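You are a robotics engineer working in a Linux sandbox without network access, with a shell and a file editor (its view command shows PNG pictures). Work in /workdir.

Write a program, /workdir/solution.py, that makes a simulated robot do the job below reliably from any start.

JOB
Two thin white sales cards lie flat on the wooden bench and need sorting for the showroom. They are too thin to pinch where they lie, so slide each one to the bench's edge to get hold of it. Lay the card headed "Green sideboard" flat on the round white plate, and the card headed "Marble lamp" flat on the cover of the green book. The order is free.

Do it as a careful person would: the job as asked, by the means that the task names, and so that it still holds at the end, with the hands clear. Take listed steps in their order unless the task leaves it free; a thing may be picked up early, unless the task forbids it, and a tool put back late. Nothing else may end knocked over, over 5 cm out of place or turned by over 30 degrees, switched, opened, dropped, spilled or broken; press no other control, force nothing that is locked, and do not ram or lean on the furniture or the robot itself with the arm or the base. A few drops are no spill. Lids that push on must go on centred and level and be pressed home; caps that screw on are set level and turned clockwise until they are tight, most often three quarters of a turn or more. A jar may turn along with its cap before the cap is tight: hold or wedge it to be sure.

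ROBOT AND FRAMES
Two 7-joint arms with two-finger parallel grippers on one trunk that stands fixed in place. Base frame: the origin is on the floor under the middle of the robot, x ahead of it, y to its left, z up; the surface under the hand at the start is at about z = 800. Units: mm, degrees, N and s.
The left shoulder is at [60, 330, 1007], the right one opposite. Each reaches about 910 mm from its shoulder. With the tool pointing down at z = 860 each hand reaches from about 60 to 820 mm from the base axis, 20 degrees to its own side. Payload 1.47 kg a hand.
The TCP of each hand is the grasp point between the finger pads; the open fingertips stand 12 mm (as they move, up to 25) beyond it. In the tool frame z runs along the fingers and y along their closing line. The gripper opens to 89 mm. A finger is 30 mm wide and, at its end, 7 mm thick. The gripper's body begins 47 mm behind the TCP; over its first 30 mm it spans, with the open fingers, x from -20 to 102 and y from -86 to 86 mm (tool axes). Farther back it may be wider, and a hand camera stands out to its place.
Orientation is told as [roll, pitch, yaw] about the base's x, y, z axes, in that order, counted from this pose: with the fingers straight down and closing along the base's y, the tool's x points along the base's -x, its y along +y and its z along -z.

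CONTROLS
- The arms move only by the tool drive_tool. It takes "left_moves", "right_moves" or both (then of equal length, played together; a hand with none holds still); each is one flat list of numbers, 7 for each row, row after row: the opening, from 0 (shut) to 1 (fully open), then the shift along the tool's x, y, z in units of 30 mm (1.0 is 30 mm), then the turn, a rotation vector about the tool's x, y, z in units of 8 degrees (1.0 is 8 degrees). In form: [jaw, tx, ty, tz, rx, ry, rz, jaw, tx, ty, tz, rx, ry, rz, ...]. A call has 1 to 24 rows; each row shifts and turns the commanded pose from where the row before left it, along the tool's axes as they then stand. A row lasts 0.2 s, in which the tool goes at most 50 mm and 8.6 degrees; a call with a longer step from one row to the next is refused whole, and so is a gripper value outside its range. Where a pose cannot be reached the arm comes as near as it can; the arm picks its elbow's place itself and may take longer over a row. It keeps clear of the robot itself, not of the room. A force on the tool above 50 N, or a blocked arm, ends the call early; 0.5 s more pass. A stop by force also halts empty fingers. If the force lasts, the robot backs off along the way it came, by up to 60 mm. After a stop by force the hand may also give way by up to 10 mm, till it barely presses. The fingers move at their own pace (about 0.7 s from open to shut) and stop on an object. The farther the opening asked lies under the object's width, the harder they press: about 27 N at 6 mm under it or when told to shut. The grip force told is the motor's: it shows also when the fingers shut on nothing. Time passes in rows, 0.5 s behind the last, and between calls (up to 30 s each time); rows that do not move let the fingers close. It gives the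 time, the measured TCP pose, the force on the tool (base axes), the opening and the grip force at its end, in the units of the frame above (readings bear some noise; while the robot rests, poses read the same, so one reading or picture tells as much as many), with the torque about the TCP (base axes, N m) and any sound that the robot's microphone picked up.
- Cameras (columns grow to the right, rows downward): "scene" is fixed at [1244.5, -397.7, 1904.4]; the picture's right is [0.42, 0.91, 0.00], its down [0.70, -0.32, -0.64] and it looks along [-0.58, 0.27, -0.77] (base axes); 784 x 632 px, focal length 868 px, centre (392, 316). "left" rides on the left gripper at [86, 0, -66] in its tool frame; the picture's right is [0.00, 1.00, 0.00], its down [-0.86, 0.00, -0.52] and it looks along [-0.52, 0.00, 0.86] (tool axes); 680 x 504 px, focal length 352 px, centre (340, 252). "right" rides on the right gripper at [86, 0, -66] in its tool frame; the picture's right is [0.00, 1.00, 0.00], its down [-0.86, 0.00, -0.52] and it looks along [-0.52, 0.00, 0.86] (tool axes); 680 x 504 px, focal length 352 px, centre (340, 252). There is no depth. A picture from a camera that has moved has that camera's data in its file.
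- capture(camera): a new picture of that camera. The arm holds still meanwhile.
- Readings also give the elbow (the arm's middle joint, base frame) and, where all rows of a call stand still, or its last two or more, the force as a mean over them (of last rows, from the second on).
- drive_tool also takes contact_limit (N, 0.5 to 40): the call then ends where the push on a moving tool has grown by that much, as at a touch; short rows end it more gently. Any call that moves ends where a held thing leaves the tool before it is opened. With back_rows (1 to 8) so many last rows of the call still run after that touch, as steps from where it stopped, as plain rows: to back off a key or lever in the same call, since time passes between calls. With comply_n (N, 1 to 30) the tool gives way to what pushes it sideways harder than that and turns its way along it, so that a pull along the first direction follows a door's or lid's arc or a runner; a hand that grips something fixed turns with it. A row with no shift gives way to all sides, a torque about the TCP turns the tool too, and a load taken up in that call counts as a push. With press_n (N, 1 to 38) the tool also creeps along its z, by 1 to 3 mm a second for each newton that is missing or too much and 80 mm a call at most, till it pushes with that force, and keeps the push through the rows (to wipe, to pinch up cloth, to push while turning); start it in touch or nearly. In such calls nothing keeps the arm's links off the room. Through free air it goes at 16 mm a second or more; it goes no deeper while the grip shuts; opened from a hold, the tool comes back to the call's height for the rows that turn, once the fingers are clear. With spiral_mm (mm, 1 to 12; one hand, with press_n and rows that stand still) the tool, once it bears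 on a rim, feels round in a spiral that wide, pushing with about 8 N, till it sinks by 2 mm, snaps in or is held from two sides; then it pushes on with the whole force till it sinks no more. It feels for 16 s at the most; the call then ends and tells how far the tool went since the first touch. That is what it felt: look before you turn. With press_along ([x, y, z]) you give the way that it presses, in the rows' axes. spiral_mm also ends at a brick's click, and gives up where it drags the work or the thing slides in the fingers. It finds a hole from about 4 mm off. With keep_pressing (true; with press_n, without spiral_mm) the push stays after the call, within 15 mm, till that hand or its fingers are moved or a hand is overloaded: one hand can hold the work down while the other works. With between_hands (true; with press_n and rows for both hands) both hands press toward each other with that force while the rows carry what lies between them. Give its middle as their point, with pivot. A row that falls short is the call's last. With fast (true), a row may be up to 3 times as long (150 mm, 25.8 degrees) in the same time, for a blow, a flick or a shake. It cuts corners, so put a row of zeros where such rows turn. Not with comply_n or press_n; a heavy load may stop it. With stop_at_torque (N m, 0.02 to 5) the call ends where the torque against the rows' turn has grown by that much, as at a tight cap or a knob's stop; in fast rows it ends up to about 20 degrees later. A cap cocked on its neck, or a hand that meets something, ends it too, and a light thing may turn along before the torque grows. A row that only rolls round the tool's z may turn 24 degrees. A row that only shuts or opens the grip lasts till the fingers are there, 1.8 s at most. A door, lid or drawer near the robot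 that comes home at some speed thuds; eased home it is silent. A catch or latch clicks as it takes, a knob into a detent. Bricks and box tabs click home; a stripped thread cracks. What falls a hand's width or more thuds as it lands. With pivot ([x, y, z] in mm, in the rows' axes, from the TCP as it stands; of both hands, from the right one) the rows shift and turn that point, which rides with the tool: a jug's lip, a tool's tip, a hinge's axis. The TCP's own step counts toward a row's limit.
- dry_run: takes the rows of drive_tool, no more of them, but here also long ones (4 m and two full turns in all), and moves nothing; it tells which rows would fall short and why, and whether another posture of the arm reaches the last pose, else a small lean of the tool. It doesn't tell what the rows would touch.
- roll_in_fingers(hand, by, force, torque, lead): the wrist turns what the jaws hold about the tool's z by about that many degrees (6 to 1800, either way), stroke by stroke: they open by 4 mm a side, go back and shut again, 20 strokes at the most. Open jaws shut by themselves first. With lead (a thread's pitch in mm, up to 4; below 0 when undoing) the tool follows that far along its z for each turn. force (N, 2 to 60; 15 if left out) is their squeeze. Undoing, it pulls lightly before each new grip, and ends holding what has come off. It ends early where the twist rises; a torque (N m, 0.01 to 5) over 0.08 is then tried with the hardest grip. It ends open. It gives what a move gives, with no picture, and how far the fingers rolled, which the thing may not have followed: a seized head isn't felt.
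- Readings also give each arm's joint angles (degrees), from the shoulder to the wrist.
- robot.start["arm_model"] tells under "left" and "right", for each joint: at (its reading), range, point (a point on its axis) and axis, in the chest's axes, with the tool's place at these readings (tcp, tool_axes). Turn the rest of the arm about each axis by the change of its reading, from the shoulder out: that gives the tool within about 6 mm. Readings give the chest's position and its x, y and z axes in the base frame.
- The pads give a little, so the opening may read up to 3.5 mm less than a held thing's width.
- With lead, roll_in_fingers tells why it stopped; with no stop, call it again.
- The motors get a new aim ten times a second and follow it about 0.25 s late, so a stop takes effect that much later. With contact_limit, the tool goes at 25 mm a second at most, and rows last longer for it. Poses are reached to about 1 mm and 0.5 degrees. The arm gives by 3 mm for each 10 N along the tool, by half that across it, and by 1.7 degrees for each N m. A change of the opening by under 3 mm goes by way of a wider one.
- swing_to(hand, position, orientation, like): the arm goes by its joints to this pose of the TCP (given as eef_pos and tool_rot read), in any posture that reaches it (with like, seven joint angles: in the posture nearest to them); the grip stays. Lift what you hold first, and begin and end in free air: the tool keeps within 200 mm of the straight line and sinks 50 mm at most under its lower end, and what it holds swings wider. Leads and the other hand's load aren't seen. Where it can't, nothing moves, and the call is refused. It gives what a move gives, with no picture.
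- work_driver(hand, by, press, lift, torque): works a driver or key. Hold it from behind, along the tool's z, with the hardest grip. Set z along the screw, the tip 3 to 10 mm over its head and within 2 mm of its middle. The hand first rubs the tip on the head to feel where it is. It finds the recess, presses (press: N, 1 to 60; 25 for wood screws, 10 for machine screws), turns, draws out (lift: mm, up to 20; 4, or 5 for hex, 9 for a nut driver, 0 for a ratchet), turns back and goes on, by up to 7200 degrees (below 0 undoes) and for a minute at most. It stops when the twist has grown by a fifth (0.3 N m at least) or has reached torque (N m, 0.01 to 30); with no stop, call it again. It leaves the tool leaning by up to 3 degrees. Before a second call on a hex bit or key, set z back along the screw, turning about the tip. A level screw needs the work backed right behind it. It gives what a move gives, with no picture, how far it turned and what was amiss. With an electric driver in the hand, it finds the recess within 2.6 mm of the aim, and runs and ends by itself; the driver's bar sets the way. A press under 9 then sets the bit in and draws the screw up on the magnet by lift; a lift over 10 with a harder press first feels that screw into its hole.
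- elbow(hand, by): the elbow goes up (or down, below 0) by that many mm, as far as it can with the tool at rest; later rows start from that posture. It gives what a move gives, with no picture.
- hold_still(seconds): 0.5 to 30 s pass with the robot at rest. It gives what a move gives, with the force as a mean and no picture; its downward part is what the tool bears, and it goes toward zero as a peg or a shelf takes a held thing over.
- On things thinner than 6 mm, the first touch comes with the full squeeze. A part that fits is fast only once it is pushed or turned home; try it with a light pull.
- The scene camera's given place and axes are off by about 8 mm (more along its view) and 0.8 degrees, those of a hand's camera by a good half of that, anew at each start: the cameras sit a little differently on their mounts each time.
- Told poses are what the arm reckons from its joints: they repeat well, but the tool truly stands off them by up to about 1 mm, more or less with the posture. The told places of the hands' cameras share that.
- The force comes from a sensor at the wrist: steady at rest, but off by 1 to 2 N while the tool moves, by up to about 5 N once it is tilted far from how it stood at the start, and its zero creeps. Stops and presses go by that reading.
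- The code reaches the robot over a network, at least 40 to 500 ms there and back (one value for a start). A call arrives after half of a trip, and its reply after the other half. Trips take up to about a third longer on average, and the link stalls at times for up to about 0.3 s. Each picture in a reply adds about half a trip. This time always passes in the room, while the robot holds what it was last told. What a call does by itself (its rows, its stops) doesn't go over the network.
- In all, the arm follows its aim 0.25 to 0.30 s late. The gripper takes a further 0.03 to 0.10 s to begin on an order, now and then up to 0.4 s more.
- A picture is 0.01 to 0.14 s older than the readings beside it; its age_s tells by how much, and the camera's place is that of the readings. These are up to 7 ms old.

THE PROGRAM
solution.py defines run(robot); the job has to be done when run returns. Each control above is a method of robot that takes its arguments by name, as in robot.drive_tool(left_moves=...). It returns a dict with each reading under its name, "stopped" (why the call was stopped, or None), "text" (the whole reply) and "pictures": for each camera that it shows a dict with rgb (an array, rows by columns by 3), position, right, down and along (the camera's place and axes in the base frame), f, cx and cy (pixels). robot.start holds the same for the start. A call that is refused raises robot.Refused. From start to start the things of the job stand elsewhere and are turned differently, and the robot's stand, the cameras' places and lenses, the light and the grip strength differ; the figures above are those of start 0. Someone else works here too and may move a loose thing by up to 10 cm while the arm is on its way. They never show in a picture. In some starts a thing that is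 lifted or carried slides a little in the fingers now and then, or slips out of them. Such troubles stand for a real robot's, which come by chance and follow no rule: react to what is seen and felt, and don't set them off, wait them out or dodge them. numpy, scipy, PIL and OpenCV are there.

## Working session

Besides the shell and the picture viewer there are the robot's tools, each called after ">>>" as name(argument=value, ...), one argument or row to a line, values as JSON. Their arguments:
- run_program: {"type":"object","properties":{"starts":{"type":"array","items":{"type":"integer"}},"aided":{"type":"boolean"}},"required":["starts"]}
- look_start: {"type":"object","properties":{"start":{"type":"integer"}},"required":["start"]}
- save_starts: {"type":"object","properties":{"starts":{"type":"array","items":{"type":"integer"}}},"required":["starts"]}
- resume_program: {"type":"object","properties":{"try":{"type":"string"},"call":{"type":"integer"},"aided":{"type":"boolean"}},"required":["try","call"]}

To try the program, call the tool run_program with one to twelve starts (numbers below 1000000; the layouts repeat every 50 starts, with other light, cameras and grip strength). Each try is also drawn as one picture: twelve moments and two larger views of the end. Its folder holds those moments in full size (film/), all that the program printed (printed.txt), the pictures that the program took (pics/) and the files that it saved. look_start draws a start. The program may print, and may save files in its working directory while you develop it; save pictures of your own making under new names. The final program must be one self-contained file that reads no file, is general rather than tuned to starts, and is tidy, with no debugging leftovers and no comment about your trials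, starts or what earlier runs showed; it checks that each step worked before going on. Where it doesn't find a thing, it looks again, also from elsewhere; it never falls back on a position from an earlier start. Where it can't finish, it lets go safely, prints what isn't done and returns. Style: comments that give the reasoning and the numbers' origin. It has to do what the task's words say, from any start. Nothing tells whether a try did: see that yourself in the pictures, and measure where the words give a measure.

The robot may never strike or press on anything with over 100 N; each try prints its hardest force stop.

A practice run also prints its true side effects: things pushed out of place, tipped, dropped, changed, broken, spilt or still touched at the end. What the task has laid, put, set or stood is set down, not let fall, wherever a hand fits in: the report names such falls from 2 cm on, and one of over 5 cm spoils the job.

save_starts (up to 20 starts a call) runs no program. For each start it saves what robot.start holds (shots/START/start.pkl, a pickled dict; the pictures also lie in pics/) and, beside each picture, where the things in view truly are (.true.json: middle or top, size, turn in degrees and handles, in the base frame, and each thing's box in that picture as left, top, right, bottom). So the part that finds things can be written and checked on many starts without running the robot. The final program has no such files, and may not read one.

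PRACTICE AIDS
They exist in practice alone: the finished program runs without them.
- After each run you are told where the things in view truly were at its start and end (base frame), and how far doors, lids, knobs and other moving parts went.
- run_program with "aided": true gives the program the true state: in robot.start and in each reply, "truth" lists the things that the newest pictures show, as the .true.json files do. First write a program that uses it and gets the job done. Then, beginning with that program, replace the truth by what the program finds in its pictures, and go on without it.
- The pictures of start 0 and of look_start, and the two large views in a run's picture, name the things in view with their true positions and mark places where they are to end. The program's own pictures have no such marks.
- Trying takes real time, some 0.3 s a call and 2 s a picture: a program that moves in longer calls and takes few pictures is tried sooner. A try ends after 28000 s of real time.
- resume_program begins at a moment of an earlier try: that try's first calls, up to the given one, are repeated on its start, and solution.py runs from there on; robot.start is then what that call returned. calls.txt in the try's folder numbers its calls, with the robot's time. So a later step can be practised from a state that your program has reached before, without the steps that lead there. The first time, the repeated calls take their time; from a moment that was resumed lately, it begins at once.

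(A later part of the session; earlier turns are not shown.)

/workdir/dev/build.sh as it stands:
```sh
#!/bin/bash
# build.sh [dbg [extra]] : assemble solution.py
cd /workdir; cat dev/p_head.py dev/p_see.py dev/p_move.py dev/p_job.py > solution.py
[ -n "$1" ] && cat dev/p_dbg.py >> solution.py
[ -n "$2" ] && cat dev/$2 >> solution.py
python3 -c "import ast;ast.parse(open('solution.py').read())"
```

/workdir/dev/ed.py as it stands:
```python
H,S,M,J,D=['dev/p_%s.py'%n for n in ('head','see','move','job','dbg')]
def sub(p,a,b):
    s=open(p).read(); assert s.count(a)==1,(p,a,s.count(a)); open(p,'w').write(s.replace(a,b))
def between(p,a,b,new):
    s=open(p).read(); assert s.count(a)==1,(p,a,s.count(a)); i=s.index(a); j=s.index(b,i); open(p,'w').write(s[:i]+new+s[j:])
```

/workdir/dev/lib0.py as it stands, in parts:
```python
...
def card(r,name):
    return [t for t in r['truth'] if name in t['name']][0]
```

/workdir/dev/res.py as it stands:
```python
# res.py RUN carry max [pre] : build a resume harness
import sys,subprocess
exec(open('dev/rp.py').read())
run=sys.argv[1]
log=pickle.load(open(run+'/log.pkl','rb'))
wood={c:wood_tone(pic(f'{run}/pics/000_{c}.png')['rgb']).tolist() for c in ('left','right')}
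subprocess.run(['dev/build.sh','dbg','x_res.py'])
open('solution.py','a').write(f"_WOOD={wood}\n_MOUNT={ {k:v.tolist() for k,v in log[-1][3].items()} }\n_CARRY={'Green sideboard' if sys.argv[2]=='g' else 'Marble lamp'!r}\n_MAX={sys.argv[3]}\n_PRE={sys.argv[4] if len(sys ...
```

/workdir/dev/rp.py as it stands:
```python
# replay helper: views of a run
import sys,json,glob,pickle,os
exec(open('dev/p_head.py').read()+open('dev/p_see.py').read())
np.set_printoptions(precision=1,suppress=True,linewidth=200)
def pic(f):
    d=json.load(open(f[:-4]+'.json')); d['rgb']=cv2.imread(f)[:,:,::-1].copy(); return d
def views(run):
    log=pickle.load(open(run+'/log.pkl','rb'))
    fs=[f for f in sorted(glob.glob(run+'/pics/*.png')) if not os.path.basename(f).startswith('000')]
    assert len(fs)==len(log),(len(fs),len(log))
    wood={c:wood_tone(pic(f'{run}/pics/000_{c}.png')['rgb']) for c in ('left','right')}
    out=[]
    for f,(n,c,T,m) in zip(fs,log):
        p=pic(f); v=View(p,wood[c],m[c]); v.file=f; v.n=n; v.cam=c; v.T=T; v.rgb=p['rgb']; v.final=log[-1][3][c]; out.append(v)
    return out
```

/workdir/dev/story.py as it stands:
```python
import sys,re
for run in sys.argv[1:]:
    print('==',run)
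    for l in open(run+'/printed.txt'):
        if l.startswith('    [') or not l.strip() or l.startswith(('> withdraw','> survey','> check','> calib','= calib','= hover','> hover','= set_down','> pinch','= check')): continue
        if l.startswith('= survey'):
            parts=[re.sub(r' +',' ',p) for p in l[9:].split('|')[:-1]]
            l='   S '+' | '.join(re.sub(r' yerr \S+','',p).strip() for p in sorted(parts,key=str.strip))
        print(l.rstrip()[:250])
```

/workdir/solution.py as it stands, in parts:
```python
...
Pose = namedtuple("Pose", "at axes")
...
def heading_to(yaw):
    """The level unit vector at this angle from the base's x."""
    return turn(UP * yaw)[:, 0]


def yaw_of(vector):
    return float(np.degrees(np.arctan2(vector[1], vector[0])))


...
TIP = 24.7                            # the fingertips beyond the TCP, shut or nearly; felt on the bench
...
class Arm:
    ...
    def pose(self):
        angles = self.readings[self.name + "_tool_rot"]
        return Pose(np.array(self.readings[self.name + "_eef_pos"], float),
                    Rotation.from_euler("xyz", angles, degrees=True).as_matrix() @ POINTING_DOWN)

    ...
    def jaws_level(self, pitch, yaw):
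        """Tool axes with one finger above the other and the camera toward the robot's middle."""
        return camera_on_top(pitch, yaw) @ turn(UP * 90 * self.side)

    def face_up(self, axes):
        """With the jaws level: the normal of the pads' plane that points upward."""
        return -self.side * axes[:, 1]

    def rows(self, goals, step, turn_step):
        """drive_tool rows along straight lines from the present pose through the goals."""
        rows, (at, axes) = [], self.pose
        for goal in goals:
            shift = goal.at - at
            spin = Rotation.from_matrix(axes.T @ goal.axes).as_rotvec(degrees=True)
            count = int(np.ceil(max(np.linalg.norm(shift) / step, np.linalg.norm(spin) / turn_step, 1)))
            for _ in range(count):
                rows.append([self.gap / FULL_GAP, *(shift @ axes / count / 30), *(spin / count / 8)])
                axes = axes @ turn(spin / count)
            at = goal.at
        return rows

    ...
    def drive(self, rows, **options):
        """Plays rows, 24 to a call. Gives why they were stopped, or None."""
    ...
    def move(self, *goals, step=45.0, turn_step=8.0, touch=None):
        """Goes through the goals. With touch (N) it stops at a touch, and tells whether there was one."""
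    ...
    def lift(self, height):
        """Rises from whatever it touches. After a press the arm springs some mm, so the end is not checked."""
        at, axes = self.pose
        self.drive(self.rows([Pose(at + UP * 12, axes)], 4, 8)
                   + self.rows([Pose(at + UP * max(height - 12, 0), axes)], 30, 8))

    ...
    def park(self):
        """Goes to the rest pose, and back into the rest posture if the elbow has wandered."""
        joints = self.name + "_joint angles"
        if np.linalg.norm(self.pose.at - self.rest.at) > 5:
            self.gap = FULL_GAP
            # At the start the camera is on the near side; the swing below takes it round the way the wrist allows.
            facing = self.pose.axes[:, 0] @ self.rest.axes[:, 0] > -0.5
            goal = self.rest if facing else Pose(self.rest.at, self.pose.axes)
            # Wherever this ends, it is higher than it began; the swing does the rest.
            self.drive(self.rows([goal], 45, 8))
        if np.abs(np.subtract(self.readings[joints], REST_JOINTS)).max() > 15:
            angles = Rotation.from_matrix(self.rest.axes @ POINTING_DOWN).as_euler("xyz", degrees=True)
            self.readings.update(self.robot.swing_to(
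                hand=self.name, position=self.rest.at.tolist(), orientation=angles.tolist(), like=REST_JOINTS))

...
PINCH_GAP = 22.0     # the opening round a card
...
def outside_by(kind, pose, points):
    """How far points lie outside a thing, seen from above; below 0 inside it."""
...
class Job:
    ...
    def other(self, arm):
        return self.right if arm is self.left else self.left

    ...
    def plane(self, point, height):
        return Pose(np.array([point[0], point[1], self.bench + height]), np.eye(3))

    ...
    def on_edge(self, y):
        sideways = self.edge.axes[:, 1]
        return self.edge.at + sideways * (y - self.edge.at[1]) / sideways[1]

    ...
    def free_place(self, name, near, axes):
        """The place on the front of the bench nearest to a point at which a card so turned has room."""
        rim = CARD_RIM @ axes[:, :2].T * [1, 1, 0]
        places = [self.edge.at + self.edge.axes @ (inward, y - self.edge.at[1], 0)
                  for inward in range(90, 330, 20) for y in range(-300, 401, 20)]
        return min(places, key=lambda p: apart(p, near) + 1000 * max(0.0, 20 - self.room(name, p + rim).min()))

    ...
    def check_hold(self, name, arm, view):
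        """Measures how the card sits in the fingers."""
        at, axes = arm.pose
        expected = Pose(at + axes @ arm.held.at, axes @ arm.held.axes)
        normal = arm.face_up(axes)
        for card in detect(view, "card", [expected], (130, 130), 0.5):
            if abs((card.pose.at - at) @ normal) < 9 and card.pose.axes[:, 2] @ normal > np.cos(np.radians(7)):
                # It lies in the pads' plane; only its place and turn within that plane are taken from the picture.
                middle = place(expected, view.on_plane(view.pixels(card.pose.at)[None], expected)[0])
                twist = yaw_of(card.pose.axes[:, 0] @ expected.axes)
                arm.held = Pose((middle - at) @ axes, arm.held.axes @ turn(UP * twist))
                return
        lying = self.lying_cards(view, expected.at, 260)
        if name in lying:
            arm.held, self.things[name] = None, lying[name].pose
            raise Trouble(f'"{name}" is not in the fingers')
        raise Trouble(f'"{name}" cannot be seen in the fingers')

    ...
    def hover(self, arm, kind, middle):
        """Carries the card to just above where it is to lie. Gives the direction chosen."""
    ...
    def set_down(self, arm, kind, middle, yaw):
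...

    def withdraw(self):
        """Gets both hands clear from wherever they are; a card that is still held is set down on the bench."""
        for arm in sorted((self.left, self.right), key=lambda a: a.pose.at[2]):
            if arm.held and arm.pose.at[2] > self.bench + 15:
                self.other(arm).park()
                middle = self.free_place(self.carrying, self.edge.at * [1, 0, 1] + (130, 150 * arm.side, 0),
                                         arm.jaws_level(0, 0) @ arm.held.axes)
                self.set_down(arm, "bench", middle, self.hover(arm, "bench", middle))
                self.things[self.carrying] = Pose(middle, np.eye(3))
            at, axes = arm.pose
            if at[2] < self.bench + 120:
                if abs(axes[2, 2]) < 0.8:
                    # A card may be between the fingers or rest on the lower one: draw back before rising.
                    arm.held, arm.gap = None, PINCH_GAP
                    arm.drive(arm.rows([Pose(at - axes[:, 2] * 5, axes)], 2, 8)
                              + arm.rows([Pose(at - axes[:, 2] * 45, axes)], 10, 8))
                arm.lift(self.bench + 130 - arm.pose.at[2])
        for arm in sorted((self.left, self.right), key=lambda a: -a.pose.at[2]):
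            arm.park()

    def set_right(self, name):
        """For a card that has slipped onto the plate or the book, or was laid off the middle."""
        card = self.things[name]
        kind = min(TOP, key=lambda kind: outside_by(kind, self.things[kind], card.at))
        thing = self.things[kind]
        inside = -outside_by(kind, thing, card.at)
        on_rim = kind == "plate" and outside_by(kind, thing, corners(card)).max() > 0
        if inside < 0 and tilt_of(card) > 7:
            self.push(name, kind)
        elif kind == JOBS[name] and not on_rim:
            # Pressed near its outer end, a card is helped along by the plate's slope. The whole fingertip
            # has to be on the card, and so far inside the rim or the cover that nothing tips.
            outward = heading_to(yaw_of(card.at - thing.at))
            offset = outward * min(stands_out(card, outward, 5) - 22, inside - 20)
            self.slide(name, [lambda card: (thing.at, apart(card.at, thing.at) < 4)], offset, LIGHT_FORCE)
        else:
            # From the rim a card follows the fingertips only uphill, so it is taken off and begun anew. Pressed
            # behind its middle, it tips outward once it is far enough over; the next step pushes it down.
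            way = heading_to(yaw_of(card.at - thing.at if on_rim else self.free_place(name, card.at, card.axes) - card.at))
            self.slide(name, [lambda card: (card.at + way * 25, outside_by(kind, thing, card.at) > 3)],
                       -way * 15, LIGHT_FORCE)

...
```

>>> resume_program(
  try="018_start10",
  call=175,
  aided=true,
)

```text
start 10: the program ran to its end; ended at 373 s after 27 calls; force stops 0; side effects: none; picture: runs/029_start10/film.png
truly, at the start (base frame, mm): sideboard sales card middle [506.0, 222.0, 800.0], turned 111.0 degrees; side plate middle [756.0, 120.0, 810.0], turned 90.0 degrees; lamp sales card middle [505.0, -125.0, 800.0], turned 128.0 degrees; dark linen book middle [711.0, -157.0, 814.0], turned 127.0 degrees
truly, at the end (base frame, mm): sideboard sales card middle [763.0, 110.0, 810.0], turned 123.0 degrees; side plate middle [756.0, 119.0, 810.0], turned 91.0 degrees; lamp sales card middle [712.0, -147.0, 828.0], turned 113.0 degrees; dark linen book middle [711.0, -157.0, 814.0], turned 127.0 degrees
truly, parts that move: left cabinet door turns from 0 (shut) to 100 (open) degrees: 0 at the start, 0 to 0 on the way, 0 at the end; ink pad lid turns from 0 (shut) to 175 (open) degrees: -0 at the start, -0 to -0 on the way, -0 at the end; right cabinet door turns from 0 (shut) to 100 (open) degrees: 0 at the start, 0 to 0 on the way, 0 at the end
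rr [-0.5 -1.   0.9] yerr 0.6 tilt 3.7/3 | Marbl [ 710.3 -147.7  829.8] err [-1.7 -0.7  1.8] yerr -0.6 tilt 2.0/0 | book [ 709.6 -157.1  826.3] err [-1.4 -0.1 -1.7] yerr 0.3 tilt 0.0/0 | plate [755.4 117.7 820. ] err [-0.6 -1.3  0. ] | edge [367.6 149.  800. ] -0.0
Looking LAID
```

```bash
cd /workdir && python3 dev/story.py runs/029_start10; python3 dev/res.py runs/018_start10 g 5 "_off(-10,36)"
```

```text
== runs/029_start10
> set_down left plate  18.210861446805506
   S Green [762.5 109. 810.9] err [-0.5 -1. 0.9] tilt 3.7/3 | Marbl [ 710.3 -147.7 829.8] err [-1.7 -0.7 1.8] tilt 2.0/0 | book [ 709.6 -157.1 826.3] err [-1.4 -0.1 -1.7] tilt 0.0/0 | plate [755.4 117.7 820. ] err [-0.6 -1.3 0. ]
Looking LAID
```

>>> resume_program(
  try="018_start10",
  call=175,
  aided=true,
)

```text
start 10: the program ran to its end; ended at 420 s after 50 calls; force stops 0; side effects: none; picture: runs/030_start10/film.png
truly, at the start (base frame, mm): sideboard sales card middle [506.0, 222.0, 800.0], turned 111.0 degrees; side plate middle [756.0, 120.0, 810.0], turned 90.0 degrees; lamp sales card middle [505.0, -125.0, 800.0], turned 128.0 degrees; dark linen book middle [711.0, -157.0, 814.0], turned 127.0 degrees
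truly, at the end (base frame, mm): sideboard sales card middle [755.0, 119.0, 809.0], turned 125.0 degrees; side plate middle [756.0, 120.0, 810.0], turned 90.0 degrees; lamp sales card middle [712.0, -147.0, 828.0], turned 113.0 degrees; dark linen book middle [711.0, -157.0, 814.0], turned 127.0 degrees; right cabinet door middle [906.0, -115.0, 1000.0], turned to 0.0 degrees (shut 0.0, open 100.0); kitchen scale middle [765.0, -410.0, 809.0], turned -90.0 degrees; left cabinet door middle [906.0, 114.0, 1000.0], turned to 0.0 degrees (shut 0.0, open 100.0)
truly, parts that move: left cabinet door turns from 0 (shut) to 100 (open) degrees: 0 at the start, 0 to 0 on the way, 0 at the end; ink pad lid turns from 0 (shut) to 175 (open) degrees: -0 at the start, -0 to -0 on the way, -0 at the end; right cabinet door turns from 0 (shut) to 100 (open) degrees: 0 at the start, 0 to 0 on the way, 0 at the end
rr [-0.7 -1.3  0.8] yerr 0.7 tilt 2.0/3 | plate [755.6 118.8 820. ] err [-0.4 -1.2  0. ] | Marbl [ 710.4 -148.2  829.7] err [-1.6 -1.2  1.7] yerr -0.6 tilt 2.8/0 | book [ 709.6 -157.4  826.2] err [-1.4 -0.4 -1.8] yerr 0.4 tilt 0.0/0 | edge [367.6 149.  800. ] -0.0
Looking LAID
```

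```bash
cd /workdir && python3 dev/story.py runs/030_start10
```

```text
== runs/030_start10
> set_down left plate  18.210861446805506
   S Green [735. 95.7 813.7] err [ 0. -1.3 0.7] tilt 6.0/8 | Marbl [ 710.3 -147.9 829.8] err [-1.7 -0.9 1.8] tilt 2.1/0 | book [ 709.7 -157.4 826.4] err [-1.3 -0.4 -1.6] tilt 0.0/0 | plate [755.5 118.9 820. ] err [-0.5 -1.1 0. ]
> set_right Green sideboard
> slide Green sideboard   4.0
= slide Green [754.1 118.  808.2] err [-0.9 -1.  -0.8] yerr 0.6 tilt 2.7/3 edge [367.6 149.  800. ]
   S Green [754.3 117.7 809.8] err [-0.7 -1.3 0.8] tilt 2.0/3 | Marbl [ 710.4 -148.2 829.7] err [-1.6 -1.2 1.7] tilt 2.8/0 | book [ 709.6 -157.4 826.2] err [-1.4 -0.4 -1.8] tilt 0.0/0 | plate [755.6 118.8 820. ] err [-0.4 -1.2 0. ]
Looking LAID
```

```bash
cd /workdir && python3 - <<'EOF'
exec(open('dev/ed.py').read())
sub(J,"""            if abs((card.pose.at - at) @ normal) < 9 and card.pose.axes[:, 2] @ normal > np.cos(np.radians(7)):
""","""            in_plane = abs((card.pose.at - at) @ normal) < 9 and card.pose.axes[:, 2] @ normal > np.cos(np.radians(7))
            if in_plane and outside_by("card", card.pose, at + axes[:, 2] * (TIP - 5)) < 0:
""")
sub(J,"""            way = heading_to(yaw_of(card.at - thing.at if on_rim else self.free_place(name, card.at, card.axes) - card.at))
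""","""            way = outward if on_rim else heading_to(yaw_of(self.free_place(name, card.at, card.axes) - card.at))
""")
sub(J,"""            outward = heading_to(yaw_of(card.at - thing.at))
            offset""","""            offset""")
sub(J,"""        inside = -outside_by(kind, thing, card.at)
        on_rim""","""        inside, outward = -outside_by(kind, thing, card.at), heading_to(yaw_of(card.at - thing.at))
        on_rim""")
between(J,"    def withdraw(self):","    def set_right(self, name):",'''    def put_aside(self, arm):
        """Sets a held card down on a free part of the bench, or else lowers it where it is."""
        try:
            self.other(arm).park()
            middle = self.free_place(self.carrying, self.on_edge(150 * arm.side) + self.edge.axes[:, 0] * 130,
                                     arm.jaws_level(0, 0) @ arm.held.axes)
            self.set_down(arm, "bench", middle, self.hover(arm, "bench", middle))
            self.things[self.carrying] = Pose(middle, np.eye(3))
        except Trouble:
            if arm.held:
                arm.move(Pose(self.plane(arm.pose.at, 20).at, arm.pose.axes), step=5, touch=3)

    def withdraw(self):
        """Gets both hands empty and clear, from wherever they are."""
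        for arm in sorted((self.left, self.right), key=lambda a: a.pose.at[2]):
            if arm.held and arm.pose.at[2] > self.bench + 15:
                self.put_aside(arm)
            at, axes = arm.pose
            if at[2] < self.bench + 120:
                if abs(axes[2, 2]) < 0.8 or arm.held:
                    # A card may be between the fingers or rest on the lower one: draw back before rising.
                    arm.held, arm.gap = None, PINCH_GAP
                    arm.drive(arm.rows([Pose(at - axes[:, 2] * 5, axes)], 2, 8)
                              + arm.rows([Pose(at - axes[:, 2] * 45, axes)], 10, 8))
                arm.lift(self.bench + 130 - arm.pose.at[2])
        for arm in sorted((self.left, self.right), key=lambda a: -a.pose.at[2]):
            arm.park()

''')
sub(J,"if abs(axes[2, 2]) < 0.8 or arm.held:","if abs(axes[2, 2]) < 0.8:")
sub(M,"# At the start the camera is on the near side; the swing below takes it round the way the wrist allows.",
      "# A camera on the hand's near side is left there: the swing takes it round the way the wrist allows.")
EOF
dev/build.sh && awk 'length>120' solution.py; python3 -m pyflakes solution.py 2>&1 | head; grep -n -i "trial\|start\b\|starts\|run \|runs\|debug\|earlier" solution.py | head -30
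```

```text
            release.append(Pose(near_end + axes[:, 2] * (max(on_pad, 0) - TIP) + arm.face_up(axes) * PINCH_GAP / 2, axes))
        print(f'"{name}" lies on the {kind}.' if name in job.laid else f'NOT DONE: "{name}" was not seen on the {kind}.')
python3.13: No module named pyflakes
420:        self.wood = wood_tone(robot.start["pictures"][name]["rgb"])
588:        readings = dict(robot.start)
743:        def free(start, end):
744:            way = np.linspace(start, end, int(apart(start, end) / 8) + 2)
820:            start = arm.pose.at
822:            card = Pose(card.at + level(arm.pose.at - start), card.axes)
853:        start = card.at - down * (stands_out(card, -down, FINGER_HALF_WIDTH + 5) + 15)
854:        line = np.linspace(start, card.at, 80)
856:        start[2] = end[2] = self.bench + TOP[kind] + 2.5 + TIP
859:        yaws = [yaw for yaw in yaws if abs(yaw) > 60 or not self.far_in(start)]
861:        above = Pose(np.append(start[:2], corners(card)[:, 2].max() + 15 + TIP), axes)
864:        if arm.move(Pose(start, axes), Pose(end, axes), step=5, touch=3):
986:        Pointing 20 to 75 degrees outward of the line from its shoulder, the wrist neither straightens nor runs
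```

```bash
cd /workdir && python3 - <<'EOF'
exec(open('dev/ed.py').read())
sub(J,"""            release.append(Pose(near_end + axes[:, 2] * (max(on_pad, 0) - TIP) + arm.face_up(axes) * PINCH_GAP / 2, axes))
""","""            lower_lip = near_end + axes[:, 2] * max(on_pad, 0)
            release.append(Pose(lower_lip - axes[:, 2] * TIP + arm.face_up(axes) * PINCH_GAP / 2, axes))
""")
sub(J,"""        print(f'"{name}" lies on the {kind}.' if name in job.laid else f'NOT DONE: "{name}" was not seen on the {kind}.')
""","""        if name in job.laid:
            print(f'"{name}" lies on the {kind}.')
        else:
            print(f'NOT DONE: "{name}" was not seen lying flat on the {kind}.')
""")
EOF
dev/build.sh && awk 'length>120' solution.py
```

```text
(no output)
```

>>> run_program(
  starts=[50,51,52,53,54,55,56,57,58,59,60,61],
)

```text
start 50: the program ran to its end; ended at 340 s after 159 calls; force stops 0; side effects: none; picture: runs/031_start50/film.png
truly, at the start (base frame, mm): sideboard sales card middle [428.0, 55.0, 800.0], turned -106.0 degrees; side plate middle [746.0, 170.0, 810.0], turned -20.0 degrees; lamp sales card middle [438.0, -356.0, 800.0], turned -169.0 degrees; dark linen book middle [651.0, -112.0, 814.0], turned 69.0 degrees; kitchen scale tare button middle [679.0, -415.0, 819.0], slid to -0.0 (shut 0.0, open 2.0); kitchen scale middle [765.0, -360.0, 809.0], turned -90.0 degrees; glass candle holder middle [710.0, -540.0, 865.0], turned -90.0 degrees
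truly, at the end (base frame, mm): sideboard sales card middle [744.0, 169.0, 809.0], turned -82.0 degrees; side plate middle [746.0, 170.0, 810.0], turned -20.0 degrees; lamp sales card middle [651.0, -111.0, 828.0], turned 156.0 degrees; dark linen book middle [651.0, -112.0, 814.0], turned 69.0 degrees; kitchen scale tare button middle [679.0, -415.0, 819.0], slid to -0.0 (shut 0.0, open 2.0)
truly, parts that move: kitchen scale tare button slides from 0 (shut) to 2 (open) mm: -0 at the start, -0 to -0 on the way, -0 at the end; right cabinet door turns from 0 (shut) to 100 (open) degrees: 0 at the start, 0 to 0 on the way, 0 at the end; ink pad lid turns from 0 (shut) to 175 (open) degrees: -0 at the start, -0 to -0 on the way, -0 at the end; left cabinet door turns from 0 (shut) to 100 (open) degrees: 0 at the start, 0 to 0 on the way, 0 at the end
"Green sideboard" lies on the plate.
"Marble lamp" lies on the book.

start 51: the program ran to its end; ended at 258 s after 146 calls; force stops 0; side effects: none; picture: runs/031_start51/film.png
truly, at the start (base frame, mm): sideboard sales card middle [375.0, 145.0, 800.0], turned -99.0 degrees; side plate middle [615.0, 140.0, 810.0], turned 115.0 degrees; lamp sales card middle [396.0, -95.0, 800.0], turned 29.0 degrees; dark linen book middle [639.0, -156.0, 814.0], turned 48.0 degrees; left cabinet door middle [856.0, 115.0, 1000.0], turned to 0.0 degrees (shut 0.0, open 100.0)
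truly, at the end (base frame, mm): sideboard sales card middle [614.0, 138.0, 811.0], turned -81.0 degrees; side plate middle [615.0, 140.0, 810.0], turned 115.0 degrees; lamp sales card middle [640.0, -157.0, 828.0], turned 26.0 degrees; dark linen book middle [639.0, -156.0, 814.0], turned 48.0 degrees; kitchen scale tare button middle [629.0, -465.0, 819.0], slid to -0.0 (shut 0.0, open 2.0)
truly, parts that move: left cabinet door turns from 0 (shut) to 100 (open) degrees: 0 at the start, 0 to 0 on the way, 0 at the end; kitchen scale tare button slides from 0 (shut) to 2 (open) mm: -0 at the start, -0 to -0 on the way, -0 at the end; right cabinet door turns from 0 (shut) to 100 (open) degrees: 0 at the start, 0 to 0 on the way, 0 at the end; ink pad lid turns from 0 (shut) to 175 (open) degrees: -0 at the start, -0 to -0 on the way, -0 at the end
"Green sideboard" lies on the plate.
"Marble lamp" lies on the book.

start 52: the program ran to its end; ended at 536 s after 269 calls; force stops 1, the hardest at 50 N; side effects: none; picture: runs/031_start52/film.png
truly, at the start (base frame, mm): sideboard sales card middle [347.0, 320.0, 800.0], turned 57.0 degrees; side plate middle [611.0, 421.0, 810.0], turned 112.0 degrees; lamp sales card middle [420.0, -110.0, 800.0], turned -115.0 degrees; dark linen book middle [630.0, -34.0, 814.0], turned 175.0 degrees; left cabinet door middle [806.0, 165.0, 1000.0], turned to 0.0 degrees (shut 0.0, open 100.0); right cabinet door middle [806.0, -65.0, 1000.0], turned to 0.0 degrees (shut 0.0, open 100.0); ink pad lid middle [799.0, 460.0, 814.0], turned to -0.0 degrees (shut 0.0, open 175.0); ink pad middle [800.0, 460.0, 806.0], turned -90.0 degrees; rubber stamp middle [740.0, 605.0, 839.0], turned -90.0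 degrees
truly, at the end (base frame, mm): sideboard sales card middle [612.0, 419.0, 809.0], turned 120.0 degrees; side plate middle [611.0, 421.0, 810.0], turned 112.0 degrees; lamp sales card middle [628.0, -37.0, 828.0], turned -155.0 degrees; dark linen book middle [630.0, -34.0, 814.0], turned 175.0 degrees; kitchen scale tare button middle [579.0, -415.0, 819.0], slid to -0.0 (shut 0.0, open 2.0); glass candle holder middle [610.0, -540.0, 865.0], turned -90.0 degrees; kitchen scale middle [665.0, -360.0, 809.0], turned -90.0 degrees
truly, parts that move: left cabinet door turns from 0 (shut) to 100 (open) degrees: 0 at the start, 0 to 0 on the way, 0 at the end; right cabinet door turns from 0 (shut) to 100 (open) degrees: 0 at the start, 0 to 0 on the way, 0 at the end; ink pad lid turns from 0 (shut) to 175 (open) degrees: -0 at the start, -0 to -0 on the way, -0 at the end; kitchen scale tare button slides from 0 (shut) to 2 (open) mm: -0 at the start, -0 to -0 on the way, -0 at the end
Looking again: "Marble lamp" is not under the fingertips
Looking again: it found no way there; nothing moved
"Green sideboard" lies on the plate.
"Marble lamp" lies on the book.

start 53: the program ran to its end; ended at 295 s after 180 calls; force stops 0; side effects: none; picture: runs/031_start53/film.png
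truly, at the start (base frame, mm): sideboard sales card middle [398.0, 193.0, 800.0], turned -116.0 degrees; side plate middle [631.0, 327.0, 810.0], turned -161.0 degrees; lamp sales card middle [416.0, -219.0, 800.0], turned -107.0 degrees; dark linen book middle [652.0, 53.0, 814.0], turned 110.0 degrees; kitchen scale tare button middle [629.0, -415.0, 819.0], slid to -0.0 (shut 0.0, open 2.0); kitchen scale middle [715.0, -360.0, 809.0], turned -90.0 degrees; right cabinet door middle [856.0, -65.0, 1000.0], turned to 0.0 degrees (shut 0.0, open 100.0); left cabinet door middle [856.0, 164.0, 1000.0], turned to 0.0 degrees (shut 0.0, open 100.0)
truly, at the end (base frame, mm): sideboard sales card middle [633.0, 323.0, 809.0], turned -78.0 degrees; side plate middle [631.0, 327.0, 810.0], turned -161.0 degrees; lamp sales card middle [653.0, 48.0, 828.0], turned -89.0 degrees; dark linen book middle [652.0, 53.0, 814.0], turned 110.0 degrees; kitchen scale tare button middle [629.0, -415.0, 819.0], slid to -0.0 (shut 0.0, open 2.0); glass candle holder middle [660.0, -540.0, 865.0], turned -90.0 degrees
truly, parts that move: kitchen scale tare button slides from 0 (shut) to 2 (open) mm: -0 at the start, -0 to -0 on the way, -0 at the end; right cabinet door turns from 0 (shut) to 100 (open) degrees: 0 at the start, 0 to 0 on the way, 0 at the end; left cabinet door turns from 0 (shut) to 100 (open) degrees: 0 at the start, 0 to 0 on the way, 0 at the end; ink pad lid turns from 0 (shut) to 175 (open) degrees: -0 at the start, -0 to -0 on the way, -0 at the end
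"Green sideboard" lies on the plate.
"Marble lamp" lies on the book.

start 54: the program ran to its end; ended at 313 s after 182 calls; force stops 0; side effects: none; picture: runs/031_start54/film.png
truly, at the start (base frame, mm): sideboard sales card middle [368.0, 138.0, 800.0], turned 139.0 degrees; side plate middle [644.0, 169.0, 810.0], turned -126.0 degrees; lamp sales card middle [384.0, -127.0, 800.0], turned -101.0 degrees; dark linen book middle [583.0, -104.0, 814.0], turned -21.0 degrees; left cabinet door middle [806.0, 115.0, 1000.0], turned to 0.0 degrees (shut 0.0, open 100.0); right cabinet door middle [806.0, -115.0, 1000.0], turned to 0.0 degrees (shut 0.0, open 100.0)
truly, at the end (base frame, mm): sideboard sales card middle [641.0, 173.0, 809.0], turned 155.0 degrees; side plate middle [644.0, 169.0, 810.0], turned -127.0 degrees; lamp sales card middle [583.0, -106.0, 828.0], turned -110.0 degrees; dark linen book middle [583.0, -104.0, 814.0], turned -21.0 degrees; kitchen scale tare button middle [579.0, -465.0, 819.0], slid to -0.0 (shut 0.0, open 2.0); glass candle holder middle [610.0, -590.0, 865.0], turned -90.0 degrees; kitchen scale middle [665.0, -410.0, 809.0], turned -90.0 degrees
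truly, parts that move: left cabinet door turns from 0 (shut) to 100 (open) degrees: 0 at the start, 0 to 0 on the way, 0 at the end; right cabinet door turns from 0 (shut) to 100 (open) degrees: 0 at the start, 0 to 0 on the way, 0 at the end; kitchen scale tare button slides from 0 (shut) to 2 (open) mm: -0 at the start, -0 to -0 on the way, -0 at the end; ink pad lid turns from 0 (shut) to 175 (open) degrees: -0 at the start, -0 to -0 on the way, -0 at the end
"Green sideboard" lies on the plate.
"Marble lamp" lies on the book.

start 55: the program ran to its end; ended at 278 s after 165 calls; force stops 0; side effects: none; picture: runs/031_start55/film.png
truly, at the start (base frame, mm): sideboard sales card middle [403.0, 69.0, 800.0], turned -58.0 degrees; side plate middle [625.0, 224.0, 810.0], turned -155.0 degrees; lamp sales card middle [451.0, -191.0, 800.0], turned -116.0 degrees; dark linen book middle [652.0, -150.0, 814.0], turned -117.0 degrees; kitchen scale tare button middle [629.0, -465.0, 819.0], slid to -0.0 (shut 0.0, open 2.0); kitchen scale middle [715.0, -410.0, 809.0], turned -90.0 degrees; glass candle holder middle [660.0, -590.0, 865.0], turned -90.0 degrees; right cabinet door middle [856.0, -115.0, 1000.0], turned to 0.0 degrees (shut 0.0, open 100.0)
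truly, at the end (base frame, mm): sideboard sales card middle [620.0, 220.0, 809.0], turned -34.0 degrees; side plate middle [625.0, 224.0, 810.0], turned -155.0 degrees; lamp sales card middle [649.0, -156.0, 828.0], turned -120.0 degrees; dark linen book middle [652.0, -150.0, 814.0], turned -117.0 degrees; kitchen scale tare button middle [629.0, -465.0, 819.0], slid to -0.0 (shut 0.0, open 2.0)
truly, parts that move: kitchen scale tare button slides from 0 (shut) to 2 (open) mm: -0 at the start, -0 to -0 on the way, -0 at the end; right cabinet door turns from 0 (shut) to 100 (open) degrees: 0 at the start, 0 to 0 on the way, 0 at the end; left cabinet door turns from 0 (shut) to 100 (open) degrees: 0 at the start, 0 to 0 on the way, 0 at the end; ink pad lid turns from 0 (shut) to 175 (open) degrees: -0 at the start, -0 to -0 on the way, -0 at the end
"Green sideboard" lies on the plate.
"Marble lamp" lies on the book.

start 56: the program ran to its end; ended at 336 s after 187 calls; force stops 0; side effects: none; picture: runs/031_start56/film.png
truly, at the start (base frame, mm): sideboard sales card middle [380.0, 295.0, 800.0], turned 115.0 degrees; side plate middle [650.0, 262.0, 810.0], turned 155.0 degrees; lamp sales card middle [474.0, -232.0, 800.0], turned -117.0 degrees; dark linen book middle [688.0, -116.0, 814.0], turned 147.0 degrees
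truly, at the end (base frame, mm): sideboard sales card middle [648.0, 261.0, 809.0], turned 142.0 degrees; side plate middle [650.0, 262.0, 810.0], turned 155.0 degrees; lamp sales card middle [689.0, -115.0, 828.0], turned -118.0 degrees; dark linen book middle [688.0, -116.0, 814.0], turned 147.0 degrees; kitchen scale tare button middle [629.0, -415.0, 819.0], slid to -0.0 (shut 0.0, open 2.0); glass candle holder middle [660.0, -540.0, 865.0], turned -90.0 degrees
truly, parts that move: kitchen scale tare button slides from 0 (shut) to 2 (open) mm: -0 at the start, -0 to -0 on the way, -0 at the end; left cabinet door turns from 0 (shut) to 100 (open) degrees: 0 at the start, 0 to 0 on the way, 0 at the end; ink pad lid turns from 0 (shut) to 175 (open) degrees: -0 at the start, -0 to -0 on the way, -0 at the end; right cabinet door turns from 0 (shut) to 100 (open) degrees: 0 at the start, 0 to 0 on the way, 0 at the end
"Green sideboard" lies on the plate.
"Marble lamp" lies on the book.

start 57: the program ran to its end; ended at 330 s after 184 calls; force stops 0; side effects: none; picture: runs/031_start57/film.png
truly, at the start (base frame, mm): sideboard sales card middle [454.0, 100.0, 800.0], turned 21.0 degrees; side plate middle [740.0, 143.0, 810.0], turned -27.0 degrees; lamp sales card middle [532.0, -183.0, 800.0], turned 178.0 degrees; dark linen book middle [731.0, -152.0, 814.0], turned 16.0 degrees; ink pad lid middle [789.0, 360.0, 814.0], turned to -0.0 degrees (shut 0.0, open 175.0); ink pad middle [790.0, 360.0, 806.0], turned -90.0 degrees
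truly, at the end (base frame, mm): sideboard sales card middle [739.0, 142.0, 809.0], turned 40.0 degrees; side plate middle [740.0, 143.0, 810.0], turned -27.0 degrees; lamp sales card middle [730.0, -153.0, 828.0], turned 174.0 degrees; dark linen book middle [731.0, -152.0, 814.0], turned 16.0 degrees
truly, parts that move: ink pad lid turns from 0 (shut) to 175 (open) degrees: -0 at the start, -0 to -0 on the way, -0 at the end; left cabinet door turns from 0 (shut) to 100 (open) degrees: 0 at the start, 0 to 0 on the way, 0 at the end; right cabinet door turns from 0 (shut) to 100 (open) degrees: 0 at the start, 0 to 0 on the way, 0 at the end; kitchen scale tare button slides from 0 (shut) to 2 (open) mm: -0 at the start, -0 to -0 on the way, -0 at the end
Looking again: "Green sideboard" is not under the fingertips
"Green sideboard" lies on the plate.
"Marble lamp" lies on the book.

start 58: the program ran to its end; ended at 342 s after 188 calls; force stops 0; side effects: none; picture: runs/031_start58/film.png
truly, at the start (base frame, mm): sideboard sales card middle [335.0, 0.0, 800.0], turned -21.0 degrees; side plate middle [668.0, 194.0, 810.0], turned -49.0 degrees; lamp sales card middle [426.0, -216.0, 800.0], turned -167.0 degrees; dark linen book middle [626.0, -88.0, 814.0], turned -95.0 degrees; kitchen scale tare button middle [579.0, -415.0, 819.0], slid to -0.0 (shut 0.0, open 2.0); kitchen scale middle [665.0, -360.0, 809.0], turned -90.0 degrees; left cabinet door middle [806.0, 165.0, 1000.0], turned to 0.0 degrees (shut 0.0, open 100.0); glass candle holder middle [610.0, -540.0, 865.0], turned -90.0 degrees; right cabinet door middle [806.0, -65.0, 1000.0], turned to 0.0 degrees (shut 0.0, open 100.0)
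truly, at the end (base frame, mm): sideboard sales card middle [666.0, 190.0, 809.0], turned 5.0 degrees; side plate middle [668.0, 194.0, 810.0], turned -49.0 degrees; lamp sales card middle [629.0, -87.0, 828.0], turned 173.0 degrees; dark linen book middle [626.0, -88.0, 814.0], turned -95.0 degrees; kitchen scale tare button middle [579.0, -415.0, 819.0], slid to -0.0 (shut 0.0, open 2.0); glass candle holder middle [610.0, -540.0, 865.0], turned -90.0 degrees; kitchen scale middle [665.0, -360.0, 809.0], turned -90.0 degrees
truly, parts that move: kitchen scale tare button slides from 0 (shut) to 2 (open) mm: -0 at the start, -0 to -0 on the way, -0 at the end; left cabinet door turns from 0 (shut) to 100 (open) degrees: 0 at the start, 0 to 0 on the way, 0 at the end; right cabinet door turns from 0 (shut) to 100 (open) degrees: 0 at the start, 0 to 0 on the way, 0 at the end; ink pad lid turns from 0 (shut) to 175 (open) degrees: -0 at the start, -0 to -0 on the way, -0 at the end
"Green sideboard" lies on the plate.
"Marble lamp" lies on the book.

start 59: the program ran to its end; ended at 299 s after 158 calls; force stops 0; side effects: none; picture: runs/031_start59/film.png
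truly, at the start (base frame, mm): sideboard sales card middle [333.0, 215.0, 800.0], turned 108.0 degrees; side plate middle [559.0, 288.0, 810.0], turned -95.0 degrees; lamp sales card middle [407.0, -122.0, 800.0], turned -91.0 degrees; dark linen book middle [618.0, -38.0, 814.0], turned -77.0 degrees; right cabinet door middle [806.0, -165.0, 1000.0], turned to 0.0 degrees (shut 0.0, open 100.0); left cabinet door middle [806.0, 65.0, 1000.0], turned to 0.0 degrees (shut 0.0, open 100.0)
truly, at the end (base frame, mm): sideboard sales card middle [557.0, 290.0, 809.0], turned 135.0 degrees; side plate middle [559.0, 288.0, 810.0], turned -95.0 degrees; lamp sales card middle [620.0, -39.0, 828.0], turned -85.0 degrees; dark linen book middle [618.0, -38.0, 814.0], turned -77.0 degrees; kitchen scale tare button middle [579.0, -515.0, 819.0], slid to -0.0 (shut 0.0, open 2.0); kitchen scale middle [665.0, -460.0, 809.0], turned -90.0 degrees
truly, parts that move: right cabinet door turns from 0 (shut) to 100 (open) degrees: 0 at the start, 0 to 0 on the way, 0 at the end; left cabinet door turns from 0 (shut) to 100 (open) degrees: 0 at the start, 0 to 0 on the way, 0 at the end; ink pad lid turns from 0 (shut) to 175 (open) degrees: -0 at the start, -0 to -0 on the way, -0 at the end; kitchen scale tare button slides from 0 (shut) to 2 (open) mm: -0 at the start, -0 to -0 on the way, -0 at the end
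"Green sideboard" lies on the plate.
"Marble lamp" lies on the book.

start 60: the program ran to its end; ended at 434 s after 216 calls; force stops 0; side effects: none; picture: runs/031_start60/film.png
truly, at the start (base frame, mm): sideboard sales card middle [506.0, 222.0, 800.0], turned 111.0 degrees; side plate middle [756.0, 120.0, 810.0], turned 90.0 degrees; lamp sales card middle [505.0, -125.0, 800.0], turned 128.0 degrees; dark linen book middle [711.0, -157.0, 814.0], turned 127.0 degrees
truly, at the end (base frame, mm): sideboard sales card middle [754.0, 123.0, 809.0], turned 127.0 degrees; side plate middle [756.0, 120.0, 810.0], turned 90.0 degrees; lamp sales card middle [712.0, -148.0, 828.0], turned 112.0 degrees; dark linen book middle [711.0, -157.0, 814.0], turned 127.0 degrees; kitchen scale tare button middle [679.0, -465.0, 819.0], slid to -0.0 (shut 0.0, open 2.0)
truly, parts that move: kitchen scale tare button slides from 0 (shut) to 2 (open) mm: -0 at the start, -0 to -0 on the way, -0 at the end; left cabinet door turns from 0 (shut) to 100 (open) degrees: 0 at the start, 0 to 0 on the way, 0 at the end; ink pad lid turns from 0 (shut) to 175 (open) degrees: -0 at the start, -0 to -0 on the way, -0 at the end; right cabinet door turns from 0 (shut) to 100 (open) degrees: 0 at the start, 0 to 0 on the way, 0 at the end
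Looking again: "Marble lamp" is not under the fingertips
"Green sideboard" lies on the plate.
"Marble lamp" lies on the book.

start 61: the program ran to its end; ended at 268 s after 152 calls; force stops 0; side effects: none; picture: runs/031_start61/film.png
truly, at the start (base frame, mm): sideboard sales card middle [421.0, 156.0, 800.0], turned -12.0 degrees; side plate middle [649.0, 219.0, 810.0], turned -18.0 degrees; lamp sales card middle [453.0, -192.0, 800.0], turned 31.0 degrees; dark linen book middle [709.0, -187.0, 814.0], turned 131.0 degrees; kitchen scale tare button middle [679.0, -465.0, 819.0], slid to -0.0 (shut 0.0, open 2.0)
truly, at the end (base frame, mm): sideboard sales card middle [648.0, 216.0, 809.0], turned 14.0 degrees; side plate middle [649.0, 219.0, 810.0], turned -18.0 degrees; lamp sales card middle [710.0, -187.0, 828.0], turned -12.0 degrees; dark linen book middle [709.0, -187.0, 814.0], turned 131.0 degrees; kitchen scale tare button middle [679.0, -465.0, 819.0], slid to -0.0 (shut 0.0, open 2.0)
truly, parts that move: kitchen scale tare button slides from 0 (shut) to 2 (open) mm: -0 at the start, -0 to -0 on the way, -0 at the end; left cabinet door turns from 0 (shut) to 100 (open) degrees: 0 at the start, 0 to 0 on the way, 0 at the end; ink pad lid turns from 0 (shut) to 175 (open) degrees: -0 at the start, -0 to -0 on the way, -0 at the end; right cabinet door turns from 0 (shut) to 100 (open) degrees: 0 at the start, 0 to 0 on the way, 0 at the end
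"Green sideboard" lies on the plate.
"Marble lamp" lies on the book.
```

View /workdir/runs/031_start52/film.png

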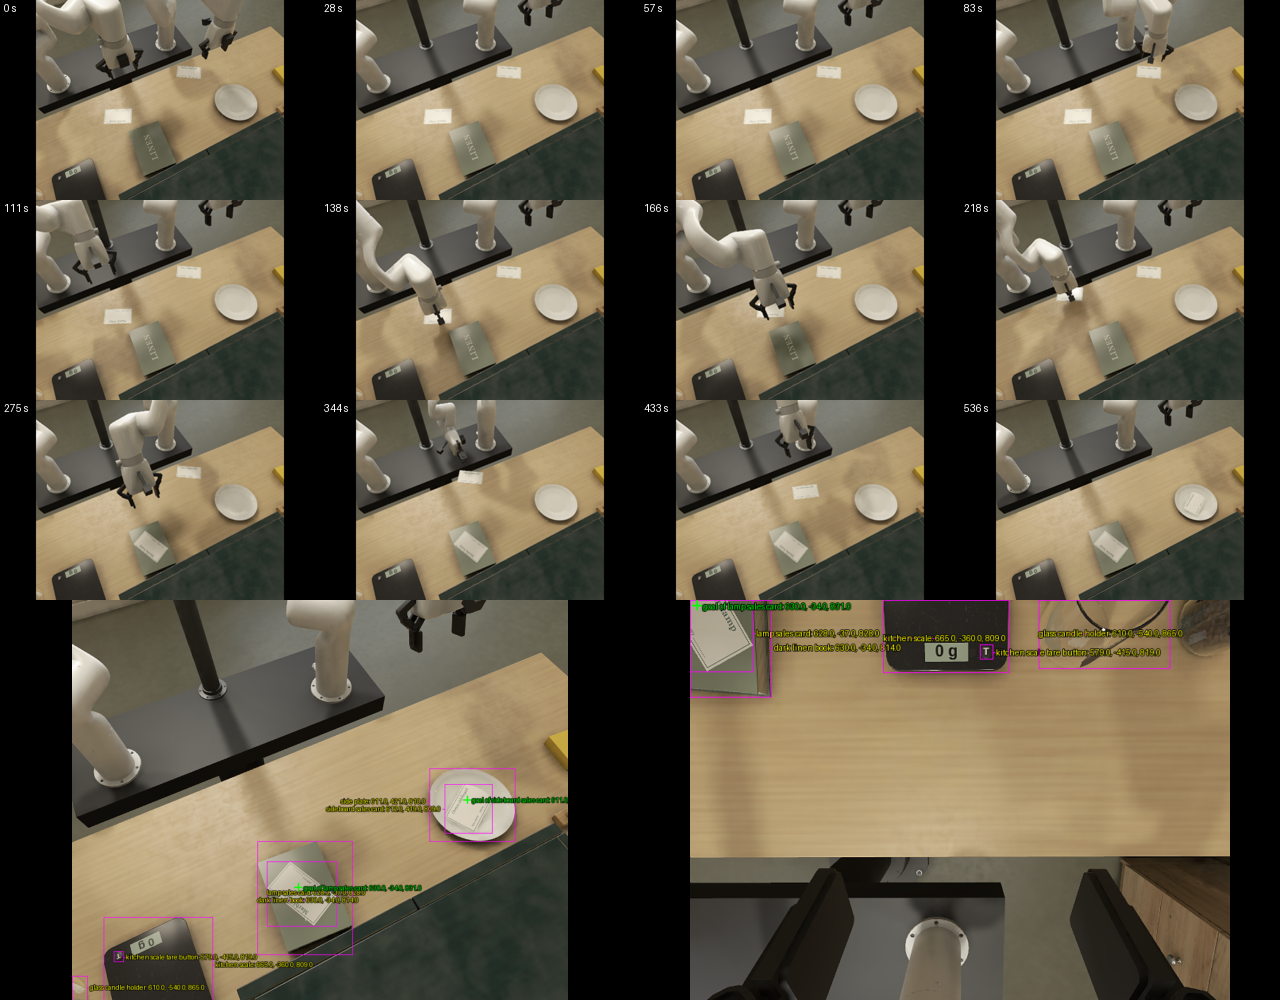

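```bash
cd /workdir; cp solution.py dev/good_031.py; cat runs/031_start52/calls.txt | awk '{printf "%s | ", $0; if (NR%6==0) print ""}' | sed 's/drive_tool/dr/g'; ls runs/031_start52/pics | grep png | tr '\n' ' '
```

```text
1 2.6 s dr | 2 7.4 s swing_to | 3 8.8 s dr | 4 12.6 s swing_to | 5 12.9 s dry_run | 6 15.7 s dr | 
7 15.9 s capture | 8 20.9 s dr | 9 21.1 s dry_run | 10 23.4 s dr | 11 23.7 s capture | 12 28.5 s dr | 
13 28.8 s dry_run | 14 30.8 s dr | 15 31.1 s capture | 16 34.8 s dr | 17 35.0 s dry_run | 18 38.2 s dr | 
19 38.5 s capture | 20 43.8 s dr | 21 44.1 s dry_run | 22 46.3 s dr | 23 46.6 s capture | 24 50.2 s dr | 
25 50.6 s dry_run | 26 52.7 s dr | 27 53.1 s capture | 28 56.9 s dr | 29 57.3 s dry_run | 30 59.9 s dr | 
31 60.1 s capture | 32 63.1 s dry_run | 33 65.7 s dr | 34 66.0 s capture | 35 68.1 s dry_run | 36 71.2 s dr | 
37 71.5 s capture | 38 73.2 s dry_run | 39 75.5 s dr | 40 75.8 s capture | 41 76.6 s dry_run | 42 79.6 s dr | 
43 79.8 s capture | 44 80.6 s dry_run | 45 83.4 s dr | 46 83.8 s capture | 47 86.3 s dr | 48 87.9 s swing_to | 
49 88.2 s dry_run | 50 90.2 s dr | 51 90.5 s capture | 52 91.1 s dry_run | 53 93.4 s dr | 54 93.7 s capture | 
55 94.4 s dry_run | 56 97.2 s dr | 57 97.5 s capture | 58 101.1 s dr | 59 101.4 s dry_run | 60 103.4 s dr | 
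61 103.7 s capture | 62 107.7 s dr | 63 108.1 s dry_run | 64 111.0 s dr | 65 111.3 s capture | 66 114.3 s dry_run | 
67 117.0 s dr | 68 117.3 s capture | 69 123.0 s dr | 70 123.3 s dry_run | 71 125.3 s dr | 72 125.7 s capture | 
73 129.7 s dr | 74 130.0 s dry_run | 75 133.2 s dr | 76 133.5 s capture | 77 134.0 s dry_run | 78 135.4 s dr | 
79 135.7 s capture | 80 138.4 s dr | 81 141.4 s dr | 82 141.7 s capture | 83 145.1 s dr | 84 147.5 s dr | 
85 147.8 s dry_run | 86 150.8 s dr | 87 151.1 s capture | 88 156.0 s dr | 89 156.3 s dry_run | 90 158.1 s dr | 
91 158.4 s capture | 92 162.8 s dr | 93 163.1 s dry_run | 94 166.5 s dr | 95 166.8 s capture | 96 172.0 s dr | 
97 172.3 s dry_run | 98 174.2 s dr | 99 174.5 s capture | 100 178.2 s dr | 101 178.5 s dry_run | 102 180.9 s dr | 
103 181.2 s capture | 104 181.7 s dry_run | 105 183.2 s dr | 106 183.5 s capture | 107 186.2 s dr | 108 189.2 s dr | 
109 189.5 s capture | 110 191.9 s dr | 111 197.5 s dr | 112 203.2 s dr | 113 204.4 s dr | 114 204.7 s capture | 
115 207.0 s dr | 116 212.6 s dr | 117 217.7 s dr | 118 217.9 s capture | 119 221.3 s dr | 120 226.1 s dr | 
121 226.3 s dry_run | 122 229.9 s dr | 123 231.4 s dr | 124 231.7 s capture | 125 235.6 s dr | 126 236.5 s dr | 
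127 238.2 s dr | 128 240.6 s dr | 129 240.9 s capture | 130 241.6 s dry_run | 131 244.4 s dr | 132 244.6 s dry_run | 
133 248.1 s dr | 134 248.4 s capture | 135 252.5 s dr | 136 253.6 s dr | 137 254.8 s dr | 138 256.3 s dr | 
139 259.9 s dr | 140 261.9 s dr | 141 265.7 s dr | 142 268.1 s swing_to | 143 268.4 s dry_run | 144 272.0 s dr | 
145 272.3 s capture | 146 274.8 s dry_run | 147 277.4 s dr | 148 277.7 s capture | 149 280.0 s dry_run | 150 282.9 s dr | 
151 283.2 s capture | 152 285.3 s dry_run | 153 288.7 s dr | 154 289.0 s capture | 155 289.4 s dry_run | 156 291.3 s dr | 
157 291.6 s capture | 158 293.6 s dr | 159 296.4 s dr | 160 296.7 s capture | 161 299.1 s dr | 162 304.7 s dr | 
163 310.3 s dr | 164 311.6 s dr | 165 311.9 s capture | 166 314.2 s dr | 167 319.8 s dr | 168 325.4 s dr | 
169 326.6 s dr | 170 326.9 s capture | 171 329.3 s dr | 172 334.9 s dr | 173 337.3 s dr | 174 337.6 s capture | 
175 340.1 s dr | 176 344.4 s dr | 177 344.7 s dry_run | 178 347.6 s dr | 179 349.3 s dr | 180 349.5 s capture | 
181 353.8 s dr | 182 354.8 s dr | 183 356.6 s dr | 184 359.6 s dr | 185 359.9 s capture | 186 360.8 s dry_run | 
187 361.1 s dry_run | 188 364.3 s dr | 189 364.6 s dry_run | 190 369.7 s dr | 191 369.9 s capture | 192 372.2 s dr | 
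193 373.6 s dr | 194 376.2 s swing_to | 195 376.5 s dry_run | 196 379.9 s dr | 197 380.9 s dr | 198 382.7 s dr | 
199 384.3 s dr | 200 389.6 s dr | 201 390.7 s dr | 202 392.3 s dr | 203 393.9 s dr | 204 395.4 s dr | 
205 397.1 s swing_to | 206 397.4 s dry_run | 207 400.4 s dr | 208 400.7 s capture | 209 409.4 s dr | 210 414.3 s swing_to | 
211 414.6 s dry_run | 212 417.2 s dr | 213 417.5 s capture | 214 430.6 s dr | 215 430.9 s dry_run | 216 433.1 s dr | 
217 433.4 s capture | 218 435.1 s dry_run | 219 436.6 s dr | 220 436.9 s capture | 221 437.4 s dry_run | 222 438.8 s dr | 
223 439.1 s capture | 224 441.1 s dr | 225 444.1 s dr | 226 444.4 s capture | 227 446.8 s dr | 228 452.4 s dr | 
229 458.0 s dr | 230 459.2 s dr | 231 459.4 s capture | 232 461.8 s dr | 233 467.4 s dr | 234 470.0 s dr | 
235 470.3 s capture | 236 473.5 s dr | 237 477.8 s dr | 238 478.0 s dry_run | 239 481.1 s dr | 240 482.7 s dr | 
241 483.0 s capture | 242 487.0 s dr | 243 488.0 s dr | 244 489.8 s dr | 245 492.0 s dr | 246 492.3 s capture | 
247 492.9 s dry_run | 248 493.2 s dry_run | 249 496.6 s dr | 250 496.9 s dry_run | 251 502.5 s dr | 252 502.8 s capture | 
253 508.1 s dr | 254 509.1 s dr | 255 510.4 s dr | 256 512.3 s dr | 257 515.7 s dr | 258 517.7 s dr | 
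259 520.1 s dr | 260 521.5 s swing_to | 261 521.8 s dry_run | 262 523.4 s dr | 263 523.7 s capture | 264 527.8 s dr | 
265 528.1 s dry_run | 266 530.7 s dr | 267 531.0 s capture | 268 535.6 s dr | 000_left.png 000_right.png 000_scene.png 009_left.png 014_right.png 019_left.png 024_right.png 029_left.png 034_right.png 039_left.png 043_left.png 047_left.png 050_left.png 054_left.png 058_left.png 064_right.png 067_right.png 071_right.png 076_left.png 081_right.png 085_right.png 090_left.png 095_right.png 098_right.png 102_right.png 108_right.png 113_left.png 118_right.png 122_left.png 127_right.png 130_right.png 134_right.png 140_right.png 145_right.png 152_left.png 157_left.png 163_left.png 175_left.png 179_left.png 182_left.png 185_left.png 189_left.png 192_left.png 198_left.png 204_left.png 208_left.png 215_right.png 220_right.png 227_right.png 246_left.png 252_right.png 257_left.png 260_left.png 263_left.png 266_left.png 272_left.png 276_left.png 283_right.png 288_right.png 294_right.png 306_left.png 310_right.png 
```

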